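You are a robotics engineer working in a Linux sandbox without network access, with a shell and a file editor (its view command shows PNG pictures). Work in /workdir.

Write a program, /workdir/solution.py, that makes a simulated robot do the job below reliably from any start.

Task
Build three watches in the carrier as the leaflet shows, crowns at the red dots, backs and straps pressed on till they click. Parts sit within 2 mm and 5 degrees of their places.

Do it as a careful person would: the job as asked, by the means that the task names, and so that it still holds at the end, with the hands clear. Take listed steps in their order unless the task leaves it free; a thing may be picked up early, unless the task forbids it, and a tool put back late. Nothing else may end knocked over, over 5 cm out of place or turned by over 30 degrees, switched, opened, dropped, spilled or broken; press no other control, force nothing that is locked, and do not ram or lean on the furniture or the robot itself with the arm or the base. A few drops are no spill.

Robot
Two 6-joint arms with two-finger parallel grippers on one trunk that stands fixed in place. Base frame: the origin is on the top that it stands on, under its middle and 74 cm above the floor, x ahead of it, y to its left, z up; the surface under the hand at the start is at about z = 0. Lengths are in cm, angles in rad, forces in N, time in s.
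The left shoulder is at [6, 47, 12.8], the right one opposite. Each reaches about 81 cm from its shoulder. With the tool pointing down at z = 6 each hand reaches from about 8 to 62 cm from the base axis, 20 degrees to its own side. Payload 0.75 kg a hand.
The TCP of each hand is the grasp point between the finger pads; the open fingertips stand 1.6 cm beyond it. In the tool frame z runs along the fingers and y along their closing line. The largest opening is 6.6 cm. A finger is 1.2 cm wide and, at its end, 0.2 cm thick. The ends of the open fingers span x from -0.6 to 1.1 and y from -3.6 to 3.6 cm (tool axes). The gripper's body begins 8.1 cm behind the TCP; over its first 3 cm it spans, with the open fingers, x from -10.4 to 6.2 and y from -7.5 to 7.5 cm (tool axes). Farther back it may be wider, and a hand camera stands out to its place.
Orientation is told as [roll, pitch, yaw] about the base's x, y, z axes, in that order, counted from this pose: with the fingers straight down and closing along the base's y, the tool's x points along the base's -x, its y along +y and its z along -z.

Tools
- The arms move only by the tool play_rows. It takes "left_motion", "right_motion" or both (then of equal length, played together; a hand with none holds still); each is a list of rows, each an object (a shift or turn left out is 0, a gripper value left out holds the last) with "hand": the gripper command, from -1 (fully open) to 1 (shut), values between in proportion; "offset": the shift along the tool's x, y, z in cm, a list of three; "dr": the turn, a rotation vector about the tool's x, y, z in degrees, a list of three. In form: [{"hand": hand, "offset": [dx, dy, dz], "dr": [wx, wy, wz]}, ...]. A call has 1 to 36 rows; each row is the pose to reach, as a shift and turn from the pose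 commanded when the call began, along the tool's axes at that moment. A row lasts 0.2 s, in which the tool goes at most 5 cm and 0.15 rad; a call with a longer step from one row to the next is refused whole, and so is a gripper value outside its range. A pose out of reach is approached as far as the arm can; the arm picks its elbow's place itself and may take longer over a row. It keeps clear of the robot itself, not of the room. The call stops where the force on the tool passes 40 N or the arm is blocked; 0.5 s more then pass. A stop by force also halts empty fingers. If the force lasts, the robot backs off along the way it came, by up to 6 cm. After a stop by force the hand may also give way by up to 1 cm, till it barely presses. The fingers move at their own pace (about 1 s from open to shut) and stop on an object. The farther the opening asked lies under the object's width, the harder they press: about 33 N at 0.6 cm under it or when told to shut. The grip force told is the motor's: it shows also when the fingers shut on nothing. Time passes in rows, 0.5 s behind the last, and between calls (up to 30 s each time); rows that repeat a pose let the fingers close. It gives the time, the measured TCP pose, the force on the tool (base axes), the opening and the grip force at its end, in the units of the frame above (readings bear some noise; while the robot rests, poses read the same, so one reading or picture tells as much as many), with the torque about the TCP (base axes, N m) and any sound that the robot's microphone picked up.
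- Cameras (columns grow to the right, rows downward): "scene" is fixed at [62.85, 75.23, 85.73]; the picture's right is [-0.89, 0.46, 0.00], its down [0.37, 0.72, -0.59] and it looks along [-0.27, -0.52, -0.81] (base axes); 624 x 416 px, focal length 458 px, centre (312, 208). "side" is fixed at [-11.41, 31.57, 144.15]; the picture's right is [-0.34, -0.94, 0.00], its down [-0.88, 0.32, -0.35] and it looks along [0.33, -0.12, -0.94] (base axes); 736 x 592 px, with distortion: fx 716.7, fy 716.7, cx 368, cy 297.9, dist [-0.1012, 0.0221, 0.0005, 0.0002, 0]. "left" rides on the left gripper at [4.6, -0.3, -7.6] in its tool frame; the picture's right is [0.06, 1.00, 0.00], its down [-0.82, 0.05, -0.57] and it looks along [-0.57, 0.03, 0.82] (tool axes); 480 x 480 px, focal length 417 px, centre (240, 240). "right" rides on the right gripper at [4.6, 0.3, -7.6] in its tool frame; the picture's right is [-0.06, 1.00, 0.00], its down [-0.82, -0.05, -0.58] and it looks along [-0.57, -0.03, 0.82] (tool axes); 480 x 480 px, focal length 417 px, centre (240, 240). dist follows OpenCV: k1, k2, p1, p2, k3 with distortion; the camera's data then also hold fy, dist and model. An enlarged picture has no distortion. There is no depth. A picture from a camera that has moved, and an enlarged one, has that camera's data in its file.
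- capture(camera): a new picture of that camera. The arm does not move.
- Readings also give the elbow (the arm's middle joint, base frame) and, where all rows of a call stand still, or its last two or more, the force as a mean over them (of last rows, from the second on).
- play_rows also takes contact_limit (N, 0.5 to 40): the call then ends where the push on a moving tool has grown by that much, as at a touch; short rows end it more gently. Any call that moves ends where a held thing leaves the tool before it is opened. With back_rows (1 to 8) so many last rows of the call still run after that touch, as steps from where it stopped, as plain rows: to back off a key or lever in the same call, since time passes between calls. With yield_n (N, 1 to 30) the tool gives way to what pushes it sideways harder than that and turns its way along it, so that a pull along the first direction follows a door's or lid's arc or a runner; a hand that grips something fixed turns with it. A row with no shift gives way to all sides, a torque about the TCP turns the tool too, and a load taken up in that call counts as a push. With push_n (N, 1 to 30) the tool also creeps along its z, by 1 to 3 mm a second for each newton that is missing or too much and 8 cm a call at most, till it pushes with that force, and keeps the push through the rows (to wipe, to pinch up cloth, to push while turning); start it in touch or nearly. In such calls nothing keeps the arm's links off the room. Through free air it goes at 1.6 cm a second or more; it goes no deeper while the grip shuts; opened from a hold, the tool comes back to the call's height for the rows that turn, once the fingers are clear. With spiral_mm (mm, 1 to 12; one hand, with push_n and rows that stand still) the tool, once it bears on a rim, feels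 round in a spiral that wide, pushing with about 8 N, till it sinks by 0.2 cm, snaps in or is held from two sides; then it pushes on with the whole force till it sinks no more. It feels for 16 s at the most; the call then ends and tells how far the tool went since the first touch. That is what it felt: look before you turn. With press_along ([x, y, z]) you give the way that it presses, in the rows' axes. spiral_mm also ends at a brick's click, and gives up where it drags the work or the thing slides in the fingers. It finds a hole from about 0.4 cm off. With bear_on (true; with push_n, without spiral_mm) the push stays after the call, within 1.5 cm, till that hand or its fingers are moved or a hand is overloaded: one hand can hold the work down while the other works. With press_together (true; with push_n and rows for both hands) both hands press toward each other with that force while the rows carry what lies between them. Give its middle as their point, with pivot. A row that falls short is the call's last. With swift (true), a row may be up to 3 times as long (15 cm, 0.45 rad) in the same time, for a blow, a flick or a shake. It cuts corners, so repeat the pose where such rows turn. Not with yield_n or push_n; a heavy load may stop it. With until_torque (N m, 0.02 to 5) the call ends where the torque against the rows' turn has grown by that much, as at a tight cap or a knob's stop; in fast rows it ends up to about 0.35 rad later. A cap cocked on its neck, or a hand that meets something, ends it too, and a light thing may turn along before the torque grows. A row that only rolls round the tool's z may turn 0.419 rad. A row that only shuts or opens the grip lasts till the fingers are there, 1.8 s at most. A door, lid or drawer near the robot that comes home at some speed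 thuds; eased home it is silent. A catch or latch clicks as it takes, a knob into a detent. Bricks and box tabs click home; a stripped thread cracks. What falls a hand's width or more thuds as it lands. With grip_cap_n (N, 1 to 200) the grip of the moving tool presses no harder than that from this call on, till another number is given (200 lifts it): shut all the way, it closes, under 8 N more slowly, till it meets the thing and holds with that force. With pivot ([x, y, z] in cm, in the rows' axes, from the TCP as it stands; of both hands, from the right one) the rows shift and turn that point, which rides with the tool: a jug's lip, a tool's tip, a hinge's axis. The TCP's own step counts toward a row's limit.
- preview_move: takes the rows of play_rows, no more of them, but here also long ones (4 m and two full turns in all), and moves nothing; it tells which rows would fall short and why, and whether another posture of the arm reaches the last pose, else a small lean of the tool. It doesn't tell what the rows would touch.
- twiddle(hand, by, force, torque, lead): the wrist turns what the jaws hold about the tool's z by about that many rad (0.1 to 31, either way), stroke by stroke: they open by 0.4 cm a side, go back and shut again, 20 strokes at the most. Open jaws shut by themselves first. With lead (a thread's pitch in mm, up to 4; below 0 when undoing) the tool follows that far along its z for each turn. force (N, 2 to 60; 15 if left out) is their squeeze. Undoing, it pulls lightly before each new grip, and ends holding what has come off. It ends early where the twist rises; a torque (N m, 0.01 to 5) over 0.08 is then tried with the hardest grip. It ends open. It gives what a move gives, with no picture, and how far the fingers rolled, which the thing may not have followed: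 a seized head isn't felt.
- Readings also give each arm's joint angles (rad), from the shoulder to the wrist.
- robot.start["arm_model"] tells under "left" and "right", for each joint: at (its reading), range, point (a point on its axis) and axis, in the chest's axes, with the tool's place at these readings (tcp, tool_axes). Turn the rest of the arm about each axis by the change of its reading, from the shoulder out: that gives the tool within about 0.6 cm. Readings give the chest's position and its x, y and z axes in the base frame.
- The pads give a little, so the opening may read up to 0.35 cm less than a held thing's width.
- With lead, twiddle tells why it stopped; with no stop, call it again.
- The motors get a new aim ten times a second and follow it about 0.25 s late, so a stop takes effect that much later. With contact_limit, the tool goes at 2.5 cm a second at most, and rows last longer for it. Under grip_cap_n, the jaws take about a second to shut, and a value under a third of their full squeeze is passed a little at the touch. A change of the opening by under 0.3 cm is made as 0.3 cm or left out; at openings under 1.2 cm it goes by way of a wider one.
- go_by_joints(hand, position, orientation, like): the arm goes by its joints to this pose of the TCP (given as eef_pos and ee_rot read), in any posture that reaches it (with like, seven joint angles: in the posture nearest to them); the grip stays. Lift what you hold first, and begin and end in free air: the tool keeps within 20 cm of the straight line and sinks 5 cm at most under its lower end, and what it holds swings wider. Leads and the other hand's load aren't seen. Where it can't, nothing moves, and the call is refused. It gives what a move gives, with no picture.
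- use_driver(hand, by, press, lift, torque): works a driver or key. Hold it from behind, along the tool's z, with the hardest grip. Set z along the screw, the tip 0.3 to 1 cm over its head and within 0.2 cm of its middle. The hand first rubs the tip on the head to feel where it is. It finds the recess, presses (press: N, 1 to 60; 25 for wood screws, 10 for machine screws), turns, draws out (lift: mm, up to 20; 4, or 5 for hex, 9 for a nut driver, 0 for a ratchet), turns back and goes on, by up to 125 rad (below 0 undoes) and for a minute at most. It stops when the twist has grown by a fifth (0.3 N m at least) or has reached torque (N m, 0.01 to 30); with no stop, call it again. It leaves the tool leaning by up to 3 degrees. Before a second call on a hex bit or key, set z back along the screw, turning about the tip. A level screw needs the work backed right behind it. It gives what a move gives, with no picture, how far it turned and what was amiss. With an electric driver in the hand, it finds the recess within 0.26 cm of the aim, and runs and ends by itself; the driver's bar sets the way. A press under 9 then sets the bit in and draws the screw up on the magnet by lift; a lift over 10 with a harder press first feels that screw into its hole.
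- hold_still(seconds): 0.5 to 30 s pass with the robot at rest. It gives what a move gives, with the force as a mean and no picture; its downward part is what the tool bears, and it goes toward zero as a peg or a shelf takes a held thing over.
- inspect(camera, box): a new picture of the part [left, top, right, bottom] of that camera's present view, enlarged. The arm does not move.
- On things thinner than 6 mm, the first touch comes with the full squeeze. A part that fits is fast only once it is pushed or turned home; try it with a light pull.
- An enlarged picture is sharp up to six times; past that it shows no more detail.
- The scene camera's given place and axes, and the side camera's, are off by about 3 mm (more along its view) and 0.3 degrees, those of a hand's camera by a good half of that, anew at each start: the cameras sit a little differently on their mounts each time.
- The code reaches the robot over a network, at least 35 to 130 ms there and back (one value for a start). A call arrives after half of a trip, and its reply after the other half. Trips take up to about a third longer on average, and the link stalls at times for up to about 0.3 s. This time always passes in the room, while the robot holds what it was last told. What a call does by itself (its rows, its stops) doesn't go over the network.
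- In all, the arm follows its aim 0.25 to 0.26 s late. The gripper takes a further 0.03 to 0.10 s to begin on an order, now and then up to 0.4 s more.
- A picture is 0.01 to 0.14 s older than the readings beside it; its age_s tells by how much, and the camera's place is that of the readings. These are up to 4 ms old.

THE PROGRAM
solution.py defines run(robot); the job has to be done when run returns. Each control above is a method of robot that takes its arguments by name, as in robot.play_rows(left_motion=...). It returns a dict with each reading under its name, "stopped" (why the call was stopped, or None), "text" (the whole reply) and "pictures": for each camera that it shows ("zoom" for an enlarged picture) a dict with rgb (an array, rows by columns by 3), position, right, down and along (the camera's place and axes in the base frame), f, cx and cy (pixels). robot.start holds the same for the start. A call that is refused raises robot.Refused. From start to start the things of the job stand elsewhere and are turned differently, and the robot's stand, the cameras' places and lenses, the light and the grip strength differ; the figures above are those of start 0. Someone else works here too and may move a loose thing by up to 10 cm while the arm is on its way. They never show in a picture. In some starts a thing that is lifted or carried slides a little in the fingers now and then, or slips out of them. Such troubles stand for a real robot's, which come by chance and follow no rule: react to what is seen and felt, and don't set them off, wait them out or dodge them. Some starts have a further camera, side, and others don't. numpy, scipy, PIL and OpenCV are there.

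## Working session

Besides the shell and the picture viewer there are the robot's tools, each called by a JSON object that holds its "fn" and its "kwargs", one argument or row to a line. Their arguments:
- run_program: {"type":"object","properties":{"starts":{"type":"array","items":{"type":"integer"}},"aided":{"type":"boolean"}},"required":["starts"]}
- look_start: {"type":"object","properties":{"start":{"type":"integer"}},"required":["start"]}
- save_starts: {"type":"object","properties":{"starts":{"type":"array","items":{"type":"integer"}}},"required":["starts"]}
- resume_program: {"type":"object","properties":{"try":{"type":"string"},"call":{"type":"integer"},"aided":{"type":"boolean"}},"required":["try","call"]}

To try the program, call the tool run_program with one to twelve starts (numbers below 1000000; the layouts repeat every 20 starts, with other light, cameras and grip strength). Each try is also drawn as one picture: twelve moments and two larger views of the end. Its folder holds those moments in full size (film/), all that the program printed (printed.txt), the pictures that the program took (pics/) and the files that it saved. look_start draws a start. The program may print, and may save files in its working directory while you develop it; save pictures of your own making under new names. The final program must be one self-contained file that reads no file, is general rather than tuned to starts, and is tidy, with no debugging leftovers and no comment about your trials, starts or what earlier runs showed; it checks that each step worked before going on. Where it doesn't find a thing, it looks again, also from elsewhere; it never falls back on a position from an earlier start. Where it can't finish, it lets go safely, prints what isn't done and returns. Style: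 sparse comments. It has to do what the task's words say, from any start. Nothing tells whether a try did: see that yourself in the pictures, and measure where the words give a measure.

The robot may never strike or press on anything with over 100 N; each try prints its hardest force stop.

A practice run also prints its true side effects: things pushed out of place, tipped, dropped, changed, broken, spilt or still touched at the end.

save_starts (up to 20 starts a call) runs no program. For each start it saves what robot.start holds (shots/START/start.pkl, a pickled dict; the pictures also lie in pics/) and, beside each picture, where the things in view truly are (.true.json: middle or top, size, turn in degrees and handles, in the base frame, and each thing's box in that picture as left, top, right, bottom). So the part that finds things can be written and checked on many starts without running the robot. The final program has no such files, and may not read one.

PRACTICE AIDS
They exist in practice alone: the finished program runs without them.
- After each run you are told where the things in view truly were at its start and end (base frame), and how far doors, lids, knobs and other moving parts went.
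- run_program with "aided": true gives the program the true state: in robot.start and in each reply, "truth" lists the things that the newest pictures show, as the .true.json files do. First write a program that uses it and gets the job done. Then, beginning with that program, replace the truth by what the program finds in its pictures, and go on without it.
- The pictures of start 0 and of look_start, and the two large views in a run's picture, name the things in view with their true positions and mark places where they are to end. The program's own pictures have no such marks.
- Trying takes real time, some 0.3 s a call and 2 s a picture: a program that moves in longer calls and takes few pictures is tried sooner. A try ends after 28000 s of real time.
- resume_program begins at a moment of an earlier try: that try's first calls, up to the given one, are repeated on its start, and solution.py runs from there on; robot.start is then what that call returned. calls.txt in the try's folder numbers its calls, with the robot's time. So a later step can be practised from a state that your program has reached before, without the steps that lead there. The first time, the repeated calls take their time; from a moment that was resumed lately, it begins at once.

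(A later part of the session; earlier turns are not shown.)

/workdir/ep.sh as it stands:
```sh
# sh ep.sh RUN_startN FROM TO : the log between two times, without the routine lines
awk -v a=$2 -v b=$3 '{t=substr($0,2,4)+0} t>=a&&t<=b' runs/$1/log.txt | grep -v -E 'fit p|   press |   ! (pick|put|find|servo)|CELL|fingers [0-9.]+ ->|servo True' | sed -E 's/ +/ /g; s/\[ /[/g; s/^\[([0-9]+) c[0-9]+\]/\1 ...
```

View /workdir/v/a.png

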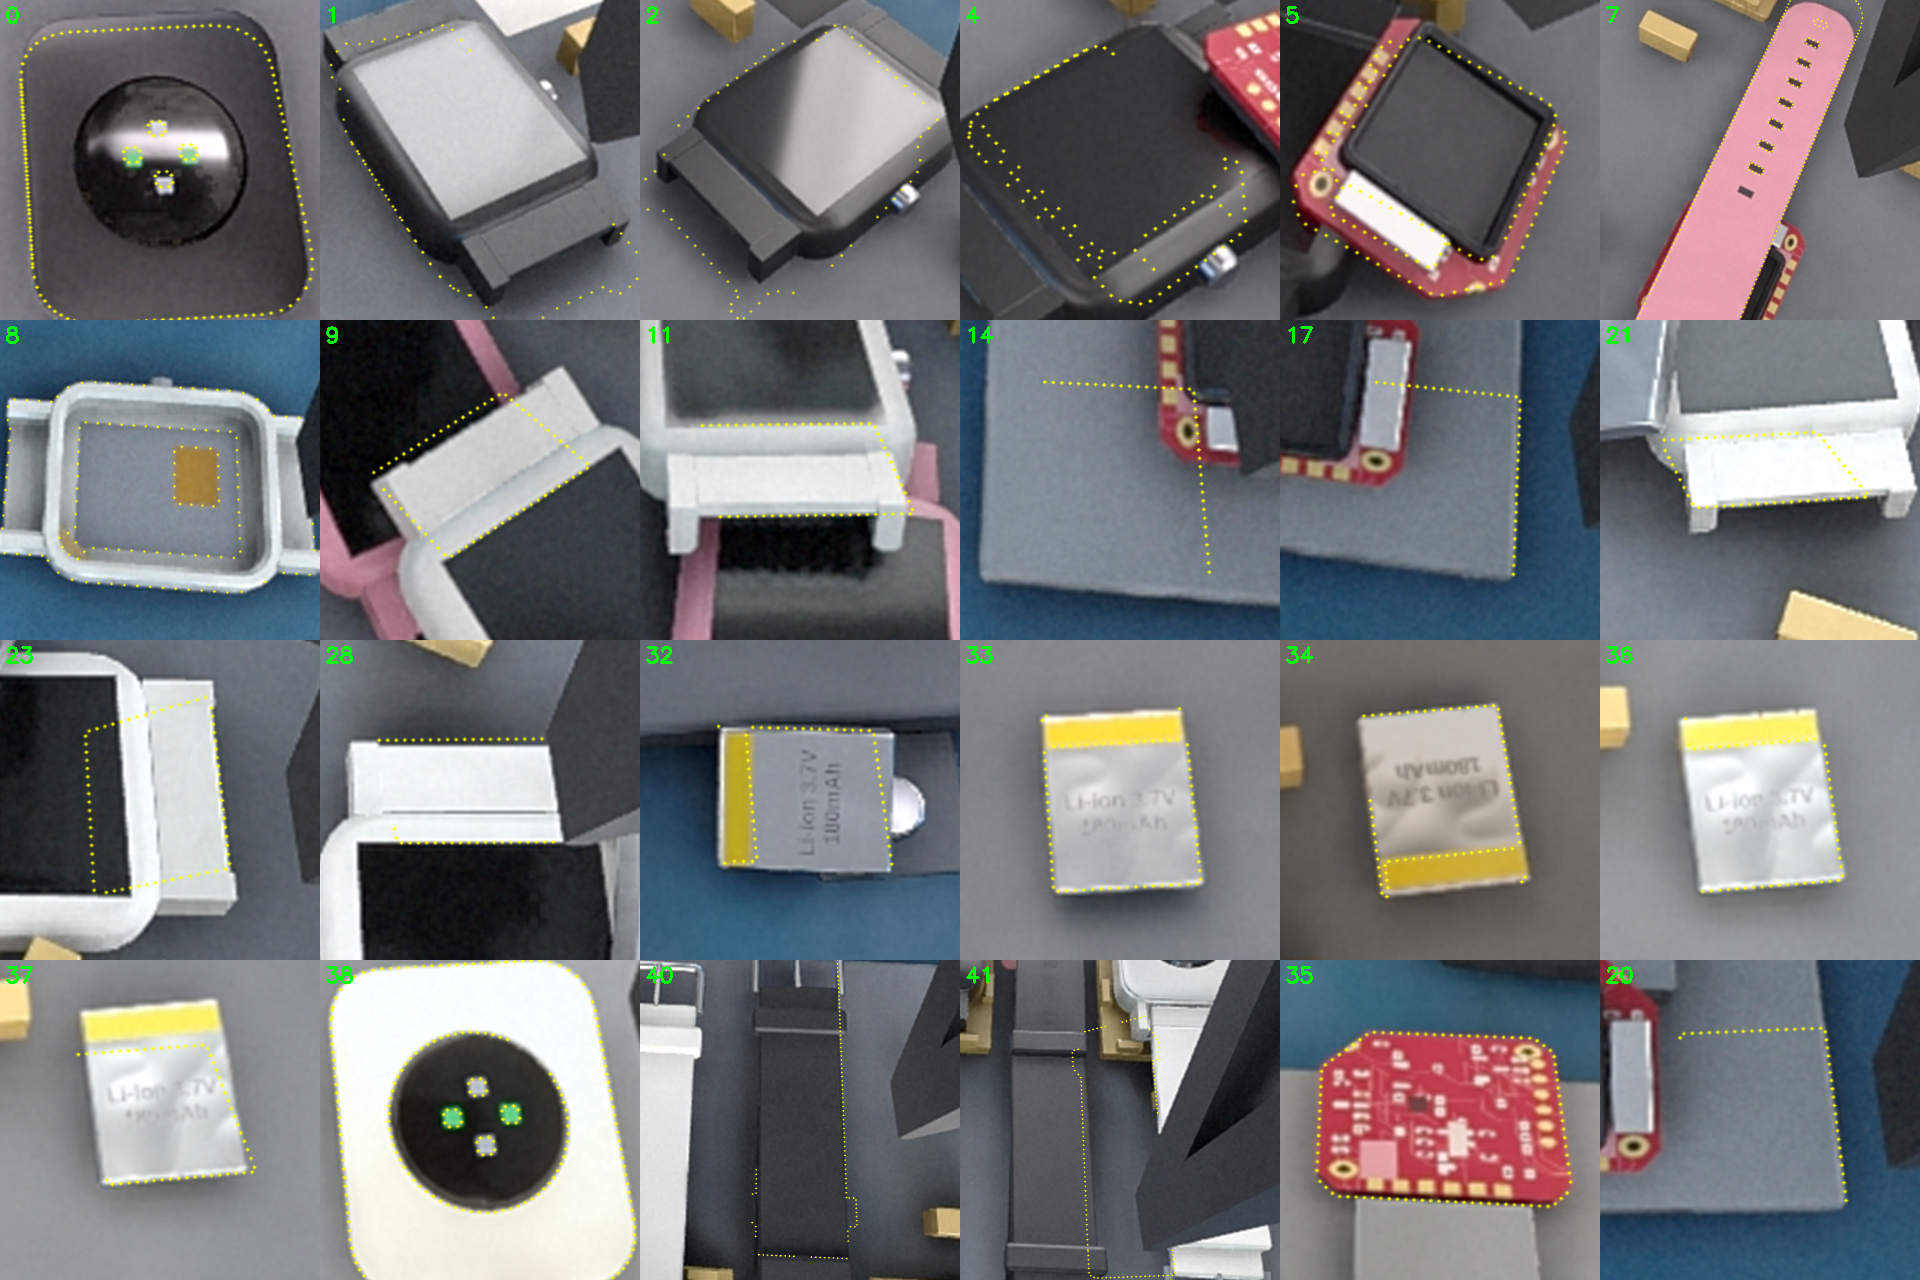

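```bash
cd /workdir && for s in 100 101 102 105 106 108 109; do echo == $s; W=170 sh ep.sh 050_start$s 0 4000 | grep -E "^[0-9]+ (P |TRUTH|EXAM|pressed.*False|seen.*False|EVENT stopped.*force|INSTALL.*False|REFASTEN|EVENT.*pop|SIDE)" | sed -E 's/the commanded pose.*//; s/; trail.*//; s/ trail.*//; s/the (left|right) arm was stopped: stopped in row [0-9]+ \((left|right) hand\)://' | cut -c1-150 | head -32; done
```

```text
== 100
284 seen p74 cell [-0.01 -0.03 0.19] [-0.8 0.4 0.6] False
345 P  the held thing left the tool; 
348 TRUTH cell silver [36.4, 23.6, 0.8] y-95.0 t28; silver [43.1, 36.8, 1.5] y-85.0 t0; silver [34.6, 1.9, 2.0] y-90.0 t0
360 EXAMINED p96 cell [36.47 23.69 0.48 -91.25] t28
372 P the cell black is not where it was seen
374 TRUTH cell silver [36.4, 23.6, 0.8] y-95.0 t28; silver [43.1, 36.8, 1.5] y-85.0 t0; silver [34.6, 1.9, 2.0] y-90.0 t0
387 EXAMINED p102 cell [36.61 23.58 0.94 -95.48] t29
448 seen p134 cell [0.05 -0.04 0.16] [1. -0.6 -0.1] False
497 seen p155 cell [0.01 -0. 0.2 ] [-0.8 0.2 -0.1] False
917 P  the held thing left the tool; 
920 TRUTH buckle black [27.1, 8.1, 1.8] y-103.0 t23; white [37.4, -12.5, 1.4] y-111.0 t0; pink [28.0, 2.0, 2.2] y-91.0 t0
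931 EXAMINED p243 buckle [27.23 8.13 1.64 -102.28] t22
940 SIDE p245 buckle
1458 P the three watches are built
1458 P real 1621.982304096222
== 101
549 P  the held thing left the tool; 
554 TRUTH cell silver [42.5, 25.0, 1.5] y-90.0 t0; silver [24.9, -5.9, 1.2] y-89.0 t0; silver [42.6, 10.0, 1.5] y-90.0 t0
565 EXAMINED p121 cell [24.97 -5.82 1.23 -87.17] t5
607 seen p150 cell [-0.16 -0. 0.03] [-0. 4.4 -2.1] False
820 seen p232 cell [-0.05 0.03 0.19] [-0.5 0.7 -1.2] False
1197 seen p318 buckle [0.02 -0.26 0.2 ] [1.4 -0.2 -0.9] False
1226 seen p326 case [0.01 0.25 0.1 ] [1.6 -0.2 0.2] False
1226 seen p326 buckle [0.02 -0.31 0.16] [-0.4 0.3 -0.5] False
1293 EXAMINED p337 holed none
1389 EXAMINED p353 holed none
1490 P the holed strap pink was not found
1490 TRUTH holed black [39.6, -56.5, 1.3] y-100.0 t0; white [42.9, -38.4, 1.3] y-100.0 t0; pink [41.3, -47.5, 1.3] y-100.0 t0
1490 INSTALL holed strap pink False real 1683 MB 200
1588 EVENT stopped in row 4 (right hand): the force on the tool passed its limit at 40 N (the reading []
1595 pressed holed strap black False
1784 EXAMINED p422 holed none
1827 EXAMINED p430 holed none
1928 P the holed strap pink was not found
1928 TRUTH holed black [43.3, -1.9, 2.1] y-90.0 t0; white [43.3, -10.0, 2.1] y-90.0 t0; pink [41.3, -47.5, 1.3] y-100.0 t0
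1928 INSTALL holed strap pink False real 2142 MB 227
2063 P the three watches are built
2063 P real 2263.102236032486
== 102
237 EXAMINED p41 case none
282 EXAMINED p48 case under none
303 EXAMINED p52 case under none
328 EXAMINED p57 case under none
367 P the case white was not found
367 TRUTH case black [34.9, 7.9, 1.9] y-90.0 t0; white [25.0, 37.8, 0.5] y127.0 t0; pink [35.0, -8.1, 1.9] y-90.0 t0
367 INSTALL case white False real 437 MB 176
554 P  the held thing left the tool; 
559 TRUTH cell silver [43.6, 41.0, 1.5] y-96.0 t0; silver [27.7, -5.3, 1.2] y-90.0 t0; silver [41.9, 26.1, 1.5] y-96.0 t0
569 EXAMINED p116 cell none
583 EXAMINED p118 cell [28.6 -5.11 1.49 -86.61] t9
652 seen p160 cell [0.01 0.09 0.19] [-0.6 0.5 -0.4] False
825 EXAMINED p207 back none
837 EXAMINED p209 back [23.72 -42.95 2.61 -82.58] t0
847 P the back black is not where it was seen
847 TRUTH back black [22.1, -42.5, 1.6] y-86.0 t0; white [21.2, -27.5, 1.6] y-86.0 t0; pink [35.0, -7.9, 2.6] y-91.0 t0
860 EXAMINED p213 back [21.89 -43.63 1.65 -83.08] t6
909 P the back black is not where it was put
911 TRUTH back black [25.8, -2.9, 1.3] y-94.0 t0; white [21.2, -27.5, 1.6] y-86.0 t0; pink [35.0, -7.9, 2.6] y-91.0 t0
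938 EXAMINED p225 back [26.47 -2.72 1.48 -91.25] t4
1244 pressed holed strap pink False
1258 EXAMINED p286 holed [40.27 -16.71 0.58 -157.9 ] t5
1265 SIDE p288 holed under
1297 TRUTH holed black [35.9, -45.7, 1.3] y-86.0 t0; white [34.8, -27.3, 1.3] y-86.0 t0; pink [43.1, -3.9, 1.2] y88.0 t1
1313 EXAMINED p295 holed [43.26 -3.88 0.56 89.82] t3
1319 SIDE p297 holed
1597 EXAMINED p340 case none
1642 EXAMINED p347 case under none
1662 EXAMINED p351 case none
1693 EXAMINED p356 case under none
1714 EXAMINED p359 case under none
1772 EXAMINED p365 case none
== 105
107 P  the held thing left the tool; 
114 TRUTH case black [31.1, 50.4, 0.5] y108.0 t0; white [26.1, 21.3, 0.5] y179.0 t0; pink [30.0, -8.2, 1.9] y-90.0 t0
129 EXAMINED p22 case [31.15 50.3 0.49 106.66] t7
462 seen p111 cell [0.05 -0.03 0.13] [-0.8 -1.1 -0.1] False
576 seen p159 cell [-0.02 -0.06 0.19] [-0.8 0.3 0.3] False
1341 P the three watches are built
1341 P real 1495.8271114826202
== 106
121 EXAMINED p19 case none
158 EXAMINED p25 case [27.79 40.3 0.92 -85.06] t1
624 seen p165 cell [0.19 0.04 0.01] [-2. -0.1 0.6] False
786 P the back black is not where it was put
788 TRUTH back black [28.3, -5.2, 1.3] y-89.0 t0; white [23.0, -26.9, 1.6] y-74.0 t0; pink [35.0, -8.0, 2.6] y-90.0 t0
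811 EXAMINED p214 back [28.58 -4.93 1.37 92.32] t2
834 P the fingers missed the back black
836 TRUTH back black [28.4, -3.3, 1.3] y-91.0 t0; white [23.0, -26.9, 1.6] y-74.0 t0; pink [35.0, -8.0, 2.6] y-90.0 t0
866 EXAMINED p220 back [28.69 -3.14 1.64 -89.59] t6
1110 seen p272 case [0.13 0.41 0.07] [-0.7 -1.5 -2.6] False
1110 seen p272 buckle [0. -0.52 0.14] [2.8 1.8 2.6] False
1128 seen p275 case [0.06 0.59 0.04] [1.2 -1.3 -3.8] False
1143 seen p278 case [-0.02 0.75 0.02] [1.3 -1.5 -6.3] False
1207 P the case black did not go down into its place
1300 P the case black did not go down into its place
1371 P the case black did not go down into its place
1451 P the case black did not go down into its place
1545 pressed buckle strap black False
1557 EXAMINED p410 buckle [28.53 5.61 1.39 -89.92] t8
1565 SIDE p412 buckle
1602 seen p422 buckle [0.3 -0.15 0.34] [3.1 0.6 0.2] False
1926 P the left arm cannot reach [40. 0. 8.]
1926 P the left arm cannot reach [40. 0. 8.]
1978 P the three watches are built
1978 P real 2405.0608699321747
== 108
624 seen p188 cell [0.08 -0.06 0.18] [-1.6 -0.3 -1. ] False
901 EVENT stopped in row 4 (right hand): the force on the tool passed its limit at 40 N (the reading []
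909 pressed buckle strap pink False
955 pressed buckle strap pink False
986 seen p263 buckle [-0.44 -0.18 0.26] [2.4 0.3 -0.3] False
1012 seen p270 buckle [-0.26 -0.18 0.35] [2.6 -0.2 -0.1] False
1041 seen p279 buckle [-0.35 -0.03 0.27] [2.5 -0.3 0.2] False
1070 seen p288 buckle [-0.31 -0.14 0.31] [3. 0.2 0.6] False
1102 seen p297 buckle [-0.36 -0.1 0.35] [3.2 -0.1 -0.9] False
1126 seen p304 buckle [-0.36 -0.09 0.21] [1.9 -0.1 -0.9] False
1150 seen p311 buckle [-0.32 -0.33 0.36] [2.4 -0.3 0.3] False
1175 seen p318 buckle [-0.33 -0.03 0.25] [1.9 -0.1 -0.5] False
1199 seen p325 buckle [-0.31 -0.12 0.35] [2.7 -0.3 -1.1] False
1224 seen p332 buckle [-0.4 -0.22 0.23] [1.7 0.1 -0.4] False
1252 seen p339 buckle [-0.32 -0.06 0.35] [2.7 0.2 0.2] False
1289 seen p351 buckle [-0.3 -0.04 0.25] [2.2 -0.1 -1.1] False
1326 seen p361 buckle [-0.36 -0.11 0.24] [2.3 0.1 -0.6] False
1326 INSTALL buckle strap pink False real 1519 MB 187
1710 seen p431 buckle [-0.26 -0.04 0.35] [2.4 -0.2 -0.3] False
1764 EVENT stopped in row 4 (right hand): the force on the tool passed its limit at 40 N (the reading []
1771 pressed buckle strap pink False
1803 seen p451 buckle [-0.44 -0.19 0.24] [2.5 -0.1 -1.2] False
1829 seen p458 buckle [-0.31 -0.07 0.32] [2.3 -0. -0.8] False
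1857 seen p465 case [-0.05 0.36 0.1 ] [1.7 0.1 0.2] False
1857 seen p465 buckle [-0. -0.42 0.17] [-0.1 0.3 1.6] False
1874 seen p468 case [-0.05 0.26 -0.01] [-0.2 0.1 -0. ] False
2037 P the three watches are built
2037 P real 2240.8112342357635
== 109
44 P the case pink is not where it was seen
44 TRUTH case black [60.2, 34.6, 0.5] y127.0 t0; white [43.6, 46.4, 0.5] y-19.0 t0; pink [33.1, 45.4, 0.5] y-128.0 t0
60 EXAMINED p9 case [33.14 45.78 0.74 -128.65] t2
372 seen p78 board [0.02 0.23 0.14] [-1.1 -1.2 0.5] False
457 seen p111 cell [0.06 0.01 0.19] [-0.4 -0.7 -0.7] False
562 seen p160 cell [-0.06 -0.1 0.21] [-0.9 0.6 -0. ] False
986 P  the held thing left the tool; 
987 TRUTH buckle black [28.0, 8.0, 2.2] y-90.0 t0; white [35.9, -15.2, 0.5] y-106.0 t8; pink [28.1, -8.0, 2.2] y-91.0 t0
997 EXAMINED p253 buckle [36.14 -15.39 0.51 -108.25] t9
1004 SIDE p255 buckle
1317 P the left arm cannot reach [40. -0. 8.]
1317 P the left arm cannot reach [40. -0. 8.]
1370 P the three watches are built
1370 P real 1521.9539489746094
```

```bash
cd /workdir && ls && wc -l src/*.py && cat src/c_stray.py
```

```text
an1.py
an10.py
an11.py
an12.py
an13.py
an14.py
an15.py
an2.py
an3.py
an4.py
an5.py
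an6.py
an7.py
an8.py
an9.py
b1.pkl
body.py
body_drop.py
body_flip.py
body_main.py
body_press.py
bundle.py
carriers.pkl
col.py
dbg.py
dev.py
dr.py
ed.py
ep.sh
exam.pkl
fin.sh
final.py
fl.sh
geo.py
hooks.py
kin.py
lg.sh
lib0.py
lint.py
mem.txt
mk.sh
mont.py
mp.py
o1.txt
o2.txt
ov.py
p1.py
p2.py
p3.py
p4.py
p5.py
p6.py
pics
plot.py
pv.py
rec_044.pkl
resume.py
runs
sd.py
shapefit.py
shapes_p.py
shots
sm.sh
solution.py
src
src_v1
src_v2
src_v3
src_v4
src_v5
src_v6
st1.py
start0
survey.py
t1.py
t10.py
t11.py
t12.py
t13.py
t14.py
t15.py
t16.py
t17.py
t2.py
t20.py
t21.py
t3.py
t4.py
t5.py
t6.py
t7.py
t8.py
t9.py
td.py
te.py
tr.py
truth.py
ts.py
v
xd.py
xe.pkl
xe.py
xs.py
zv.py
   146 src/a_geom.py
   219 src/b_view.py
   129 src/c_parts.py
   169 src/c_search.py
   205 src/c_stray.py
    50 src/d_kin.py
   270 src/e_arm.py
   973 src/g_job.py
  2161 total


# ---------------------------------------------------------------- finding a dropped thing

FINE = 6.0
BEARINGS = 16
# The ranges of log(red / green), log(blue / green) and log(brightness / that of the ground) on each material.
GREY, ANY = ((-0.1, 0.1), (-0.13, 0.16)), (-9, 9)
LOOKS = {'mat': ((-9, -0.25), (0.1, 9), ANY), 'plate': (*GREY, (-0.3, 0.2)), 'tray': (*GREY, (-0.3, 0.2)),
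         'black': (*GREY, (-9, -0.3)), 'lens': (*GREY, (-9, -0.3)), 'white': (*GREY, (0.15, 9)),
         'pink': ((0.22, 0.9), (0, 0.3), ANY), 'pcb': ((0.18, 9), (-0.3, 0.3), (-9, 0.45)), 'dot': ((0.8, 9), ANY, ANY),
         'gold': ((0.08, 0.3), (-0.7, -0.22), ANY), 'tape': ((0.05, 0.45), (-9, -0.75), ANY),
         'flex': ((0.15, 9), (-9, -0.5), ANY), 'green': ((-9, -0.3), (-9, -0.1), ANY)}
RANGES = np.array([LOOKS.get(name, (*GREY, ANY)) for name in MATERIALS], np.float32)


class Evidence:
    """How strongly the colours at a grid of pixels speak for a material, and against what is known to be there."""

    def __init__(self, pic, uv):
        def trace(scene, at):
            return [a.reshape(at.shape[:2]) for a in cast(pic, scene, at.reshape(-1, 2), 'mat')[1::2]]

        coarse = np.stack(np.meshgrid(*(np.arange(2.0, n, 4) for n in pic.size)), -1)
        light = pic.sample(coarse, 1.2).mean(-1)
        ground = cv2.medianBlur(np.where(trace(pic.blocked, coarse)[1] < 0, light, np.median(light)).astype(np.uint8), 39)
        ground = cv2.remap(ground, (uv / 4).astype(np.float32), None, cv2.INTER_LINEAR, borderMode=cv2.BORDER_REPLICATE)
        r, g, b = np.moveaxis(pic.sample(uv) + 6, -1, 0)
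        self.colour = np.log(np.stack([r / g, b / g, (r + g + b) / 3 / (ground + 6.0)], -1))
        self.known, owner = trace(pic.known + pic.blocked, uv)
        self.seen = pic.inside(uv) & (self.known != FINGER)
        self.explained = np.maximum(self.suits(self.known), self.suits(TRAY) * (owner < 0))

    def suits(self, material):
        off = np.maximum(RANGES[material, :, 0] - self.colour, 0) + np.maximum(self.colour - RANGES[material, :, 1], 0)
        return np.exp(-0.5 * ((off / [0.06, 0.06, 0.12]) ** 2).sum(-1))

    def of(self, material):
        return self.seen * (self.suits(material) * (1.6 - 0.8 * self.explained) - 0.6)


def shares(material):
    """A weight for each sample of a thing's materials, by which the small ones count too."""
    weight = np.bincount(material)[material] ** -0.5
    return weight / weight.sum()


@lru_cache(None)
def top_view(kind, tint):
    """A thing as seen from above, round its middle: its marks, with the way across them and their sort of edge,
    and samples of its faces, with their materials."""
    pic = Picture({'rgb': np.zeros((400, 400, 3)), 'f': 1e3, 'cx': 200, 'cy': 200, 'position': (0, 0, 50),
                   'right': (1, 0, 0), 'down': (0, -1, 0), 'along': (0, 0, -1)})
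    middle = bounds(kind).mean(0)
    scene = [(shape_of(kind, tint), inv(pic.told) @ pose(-middle))]
    marks = Marks(pic, scene, 'plate')
    pick = np.arange(0, len(marks.X), len(marks.X) // 130 + 1)
    sign = np.where(marks.change[:, :1] < 0, -1, 1)
    sorts, sort = np.unique(np.round(2 * marks.change * sign)[pick] + 0.0, axis=0, return_inverse=True)
    uv = np.random.default_rng(0).permutation(np.mgrid[60:340:2, 60:340:2].reshape(2, -1).T.astype(float))
    depth, material, _, owner = cast(pic, scene, uv, 'mat')
    groups = [np.flatnonzero((material == k) & (owner == 0)) for k in range(OTHER)]
    scale = 70 / sum(len(group) ** 0.5 for group in groups)
    faces = np.concatenate([group[:int(np.ceil(scale * len(group) ** 0.5))] for group in groups])
    return ((marks.X - middle)[pick], raised(marks.across * [1, -1] * sign, 0)[pick], sort.ravel(), unit(sorts),
            apply(pic.told, pic.rays(uv[faces]) * depth[faces, None]), material[faces])


@lru_cache(None)
def attitudes(kind):
    """The turns in which a thing may come to lie."""
    size = np.ptp(bounds(kind), axis=0)
    steepest = np.minimum(0.65, 2.6 / size[1::-1])
    tilts = [(0, 0, 0)] + [(*(share * steepest * [np.cos(a), np.sin(a)]), 0)
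                           for share, count in ((0.55, 6), (1, 8)) for a in np.arange(count) * 2 * np.pi / count]
    count = 4 * int(3 + 2 * size.max())
    return np.array([turn([0, 0, yaw]) @ turn(tilt) for yaw in np.arange(count) * 2 * np.pi / count for tilt in tilts])


def edge_maps(pic, uv, evidence, sorts):
    """For each sort of edge and each bearing, how clearly the pixels uv show such an edge nearby that is new."""
    old = cv2.morphologyEx(evidence.known.astype(np.uint8), cv2.MORPH_GRADIENT, disc_kernel(1)) > 0
    weight = cv2.erode(evidence.seen.astype(np.uint8), np.ones((5, 5))) * np.where(old, 50, 100)
    slopes = np.stack(np.gradient(pic.sample(uv, 1.2), axis=(0, 1)), 2)
    maps = []
    for change in sorts:
        slope = slopes @ change
        steep = norm(slope, axis=-1)
        clear = weight * np.tanh(steep / 14) * (steep / (norm(slopes, axis=(2, 3)) + 1))
        maps.append([cv2.dilate((clear * np.maximum(unit(slope) @ [np.cos(a), np.sin(a)], 0) ** 6).astype(np.int16),
                                disc_kernel(1)) for a in np.arange(BEARINGS) * 2 * np.pi / BEARINGS])
    return maps


def likely_poses(pic, kind, tint, xy, reach, most=6):
    """The poses of a thing's middle, within reach of xy, at which its edges and colours match the picture best."""
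    X, across, sort, sorts, faces, material = top_view(kind, tint)
    rim, span = int(1.6 * FINE * norm(X, axis=1).max()) + 2, int(2 * reach * FINE)
    middle = np.array([*xy, 1.4])
    corner = pose(middle - np.array([1, 1, 0]) * (rim + span / 2) / FINE)
    k = np.arange(span + 2 * rim) / FINE
    uv = pic.project(apply(inv(pic.eye) @ corner, np.stack(np.meshgrid(k, k, [0.0], indexing='ij'), -1)[:, :, 0]))
    evidence = Evidence(pic, uv)
    edges = edge_maps(pic, uv, evidence, sorts)
    colours = {m: (100 * len(X) / len(faces) * evidence.of(m)).astype(np.int16) for m in set(material)}
    for m in colours:
        if (material == m).sum() < 10:
            colours[m] = cv2.dilate(colours[m], disc_kernel(1))
    ray = middle - pic.eye[:3, 3]
    onto = np.c_[np.eye(2), -ray[:2] / ray[2]]
    best, which = np.zeros((span, span), np.int16), np.zeros((span, span), int)
    for index, R in enumerate(attitudes(kind)):
        at = np.clip(np.round(np.vstack([X, faces]) @ (onto @ R).T * FINE).astype(int) + rim, 0, 2 * rim)
        way = across[:, :2] @ inv((onto @ R)[:, :2])
        bearing = np.round(np.arctan2(way[:, 1], way[:, 0]) / (2 * np.pi) * BEARINGS).astype(int)
        maps = [edges[s][b] for s, b in zip(sort, bearing)] + [colours[m] for m in material]
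        score = np.full_like(best, -40 * len(X) * (1 - R[2, 2]))
        for (i, j), values in zip(at.tolist(), maps):
            score += values[i:i + span, j:j + span]
        np.copyto(which, index, where=score > best)
        np.maximum(best, score, out=best)
    peaks = np.argwhere((best == cv2.dilate(best, disc_kernel(3))) & (best > max(35 * len(X), 0.6 * best.max())))
    for i, j in sorted(peaks, key=lambda at: -best[at[0], at[1]])[:most]:
        yield corner @ pose(((i + rim) / FINE, (j + rim) / FINE, 0), attitudes(kind)[which[i, j]])


def colour_match(pic, scene):
    """The mean evidence for scene[0] in the picture, and the part of it in view."""
    shape, M = scene[0]
    box = np.clip(pic.project(apply(M, shape.corners())), -pic.size, 2 * pic.size)
    pitch = max(1.0, np.sqrt(np.prod(np.ptp(box, axis=0)) / 5000))
    uv = np.stack(np.meshgrid(*(np.arange(a, b + pitch, pitch) for a, b in zip(box.min(0), box.max(0)))), -1)
    material, owner = (a.reshape(uv.shape[:2]) for a in cast(pic, scene[:1], uv.reshape(-1, 2), 'mat')[1::2])
    evidence = Evidence(pic, uv)
    own = (owner == 0) & (material != OTHER)
    seen = own & evidence.seen & (cast(pic, scene, uv.reshape(-1, 2), 'mat')[3] == 0).reshape(own.shape)
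    return (shares(material[seen]) @ evidence.of(material)[seen], seen.sum() / own.sum()) if seen.any() else (0, 0)


def strays(pic, kind, tint, xy, reach):
    """Where the picture may show a dropped thing, lying anyhow within reach of xy: (merit, pose), the best first."""
    shape, middle = shape_of(kind, tint), pose(bounds(kind).mean(0))
    found = []
    for at in likely_poses(pic, kind, tint, xy, reach):
        f = fit(pic, shape, inv(pic.eye) @ at @ inv(middle), [1, 1, 1, 0.2, 0.2, 0.2], pic.blocked, 'plate',
                0.3 * pic.f / norm((at - pic.eye)[:3, 3]), 5.5)
        match, shown = colour_match(pic, [(shape, f.M)])
        T = pic.eye @ f.M
        if shown > 0.6 and abs((T @ middle)[2, 3] - 1.5) < 3.5 and T[2, 2] > 0.5 and f.share > 0.35:
            found.append((f.share + match, T))
    return sorted(found, key=lambda pair: -pair[0])


def fit_pair(pics, kind, tint, T):
    """Fit a thing that lies about at T in two pictures at once: its merit, and its pose as the second picture has it."""
    shape, middle = shape_of(kind, tint), bounds(kind).mean(0)
    a, b = (apply(pic.eye @ fit(pic, shape, inv(pic.eye) @ T, [0.3, 0.3, 0.3, 0.02, 0.02, 0.05], pic.blocked, 'plate',
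                                25, 5.5).M, middle) for pic in pics)
    T = first = pose(b - apply(T, middle)) @ T
    # Unless both pictures show the carrier, the way from one camera to the other is only roughly known.
    gap, slack = a - b, 0.06 if all(pic.known for pic in pics) else 0.4
    prior = np.diag(1 / np.array([1, 1, 1, 0.2, 0.2, 0.2, slack, slack, slack]) ** 2)

    def seen():
        return inv(pics[0].eye) @ pose(gap) @ T, inv(pics[1].eye) @ T

    for reach in (8, 5.5, 4, 3, 2.5):
        scenes = [[(shape, M)] + pic.known * (reach < 5) + pic.blocked for pic, M in zip(pics, seen())]
        marks = [Marks(pic, scene, 'plate') for pic, scene in zip(pics, scenes)]
        if min(len(m.X) for m in marks) < 8:
            return 0.0, T
        for m, pic, M in zip(marks, pics, seen()):
            m.seek(pic, M, reach)
        for _ in range(3):
            H, g = prior.copy(), -prior @ np.r_[step_of(inv(first) @ T), gap]
            for m, pic, M, k in zip(marks, pics, seen(), (1, 0)):
                J = np.c_[np.eye(6), k * np.eye(6, 3) @ T[:3, :3].T]
                own, pull = m.pull(pic, M, reach)
                H, g = H + J.T @ own @ J, g + J.T @ pull
            step = np.linalg.solve(H, g)
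            T, gap = T @ step_pose(step[:6]), gap + step[6:]
    match, shown = np.mean([colour_match(pic, scene) for pic, scene in zip(pics, scenes)], 0)
    if shown < 0.45 or T[2, 2] < 0.4 or not -1 < apply(T, middle)[2] < 4.8:
        return 0.0, T
    signs = np.mean([telltale(pic, kind, tint, M) for pic, M in zip(pics, seen())])
    share = np.mean([m.result(T).share for m in marks])
    if DEBUG: DEBUG(match, share, signs, gap)
    return match + share + 0.5 * signs, T


def buckle_shows(pic, M):
    """Whether the picture shows the three bars of a buckle, for a strap at M."""
    at = np.stack(np.meshgrid([-1.2, 0, 1.2], np.linspace(-8.7, -8.1, 5), np.linspace(-0.3, 0.3, 13), indexing='ij'), -1)
    X = np.stack([at[..., 0] + at[..., 2], at[..., 1], np.full(at.shape[:3], 0.48)], -1).reshape(15, 13, 3)
    return np.percentile(np.ptp(pic.sample(pic.project(apply(M, X))).mean(-1), axis=1), 25) > 22


def telltale(pic, kind, tint, M):
    """How clearly the picture shows, for a thing at M, the signs by which it is told to lie that way."""
    like = Likeness(pic, [(shape_of(kind, tint), M)] + pic.blocked)
    if kind == 'buckle':
        return 2 * buckle_shows(pic, M)
    if kind == 'holed':
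        return tint in like.colours and strap_length_fits(pic, kind, M, like.colours, tint)
    return kind in SIGNS and like.signed(kind)
```

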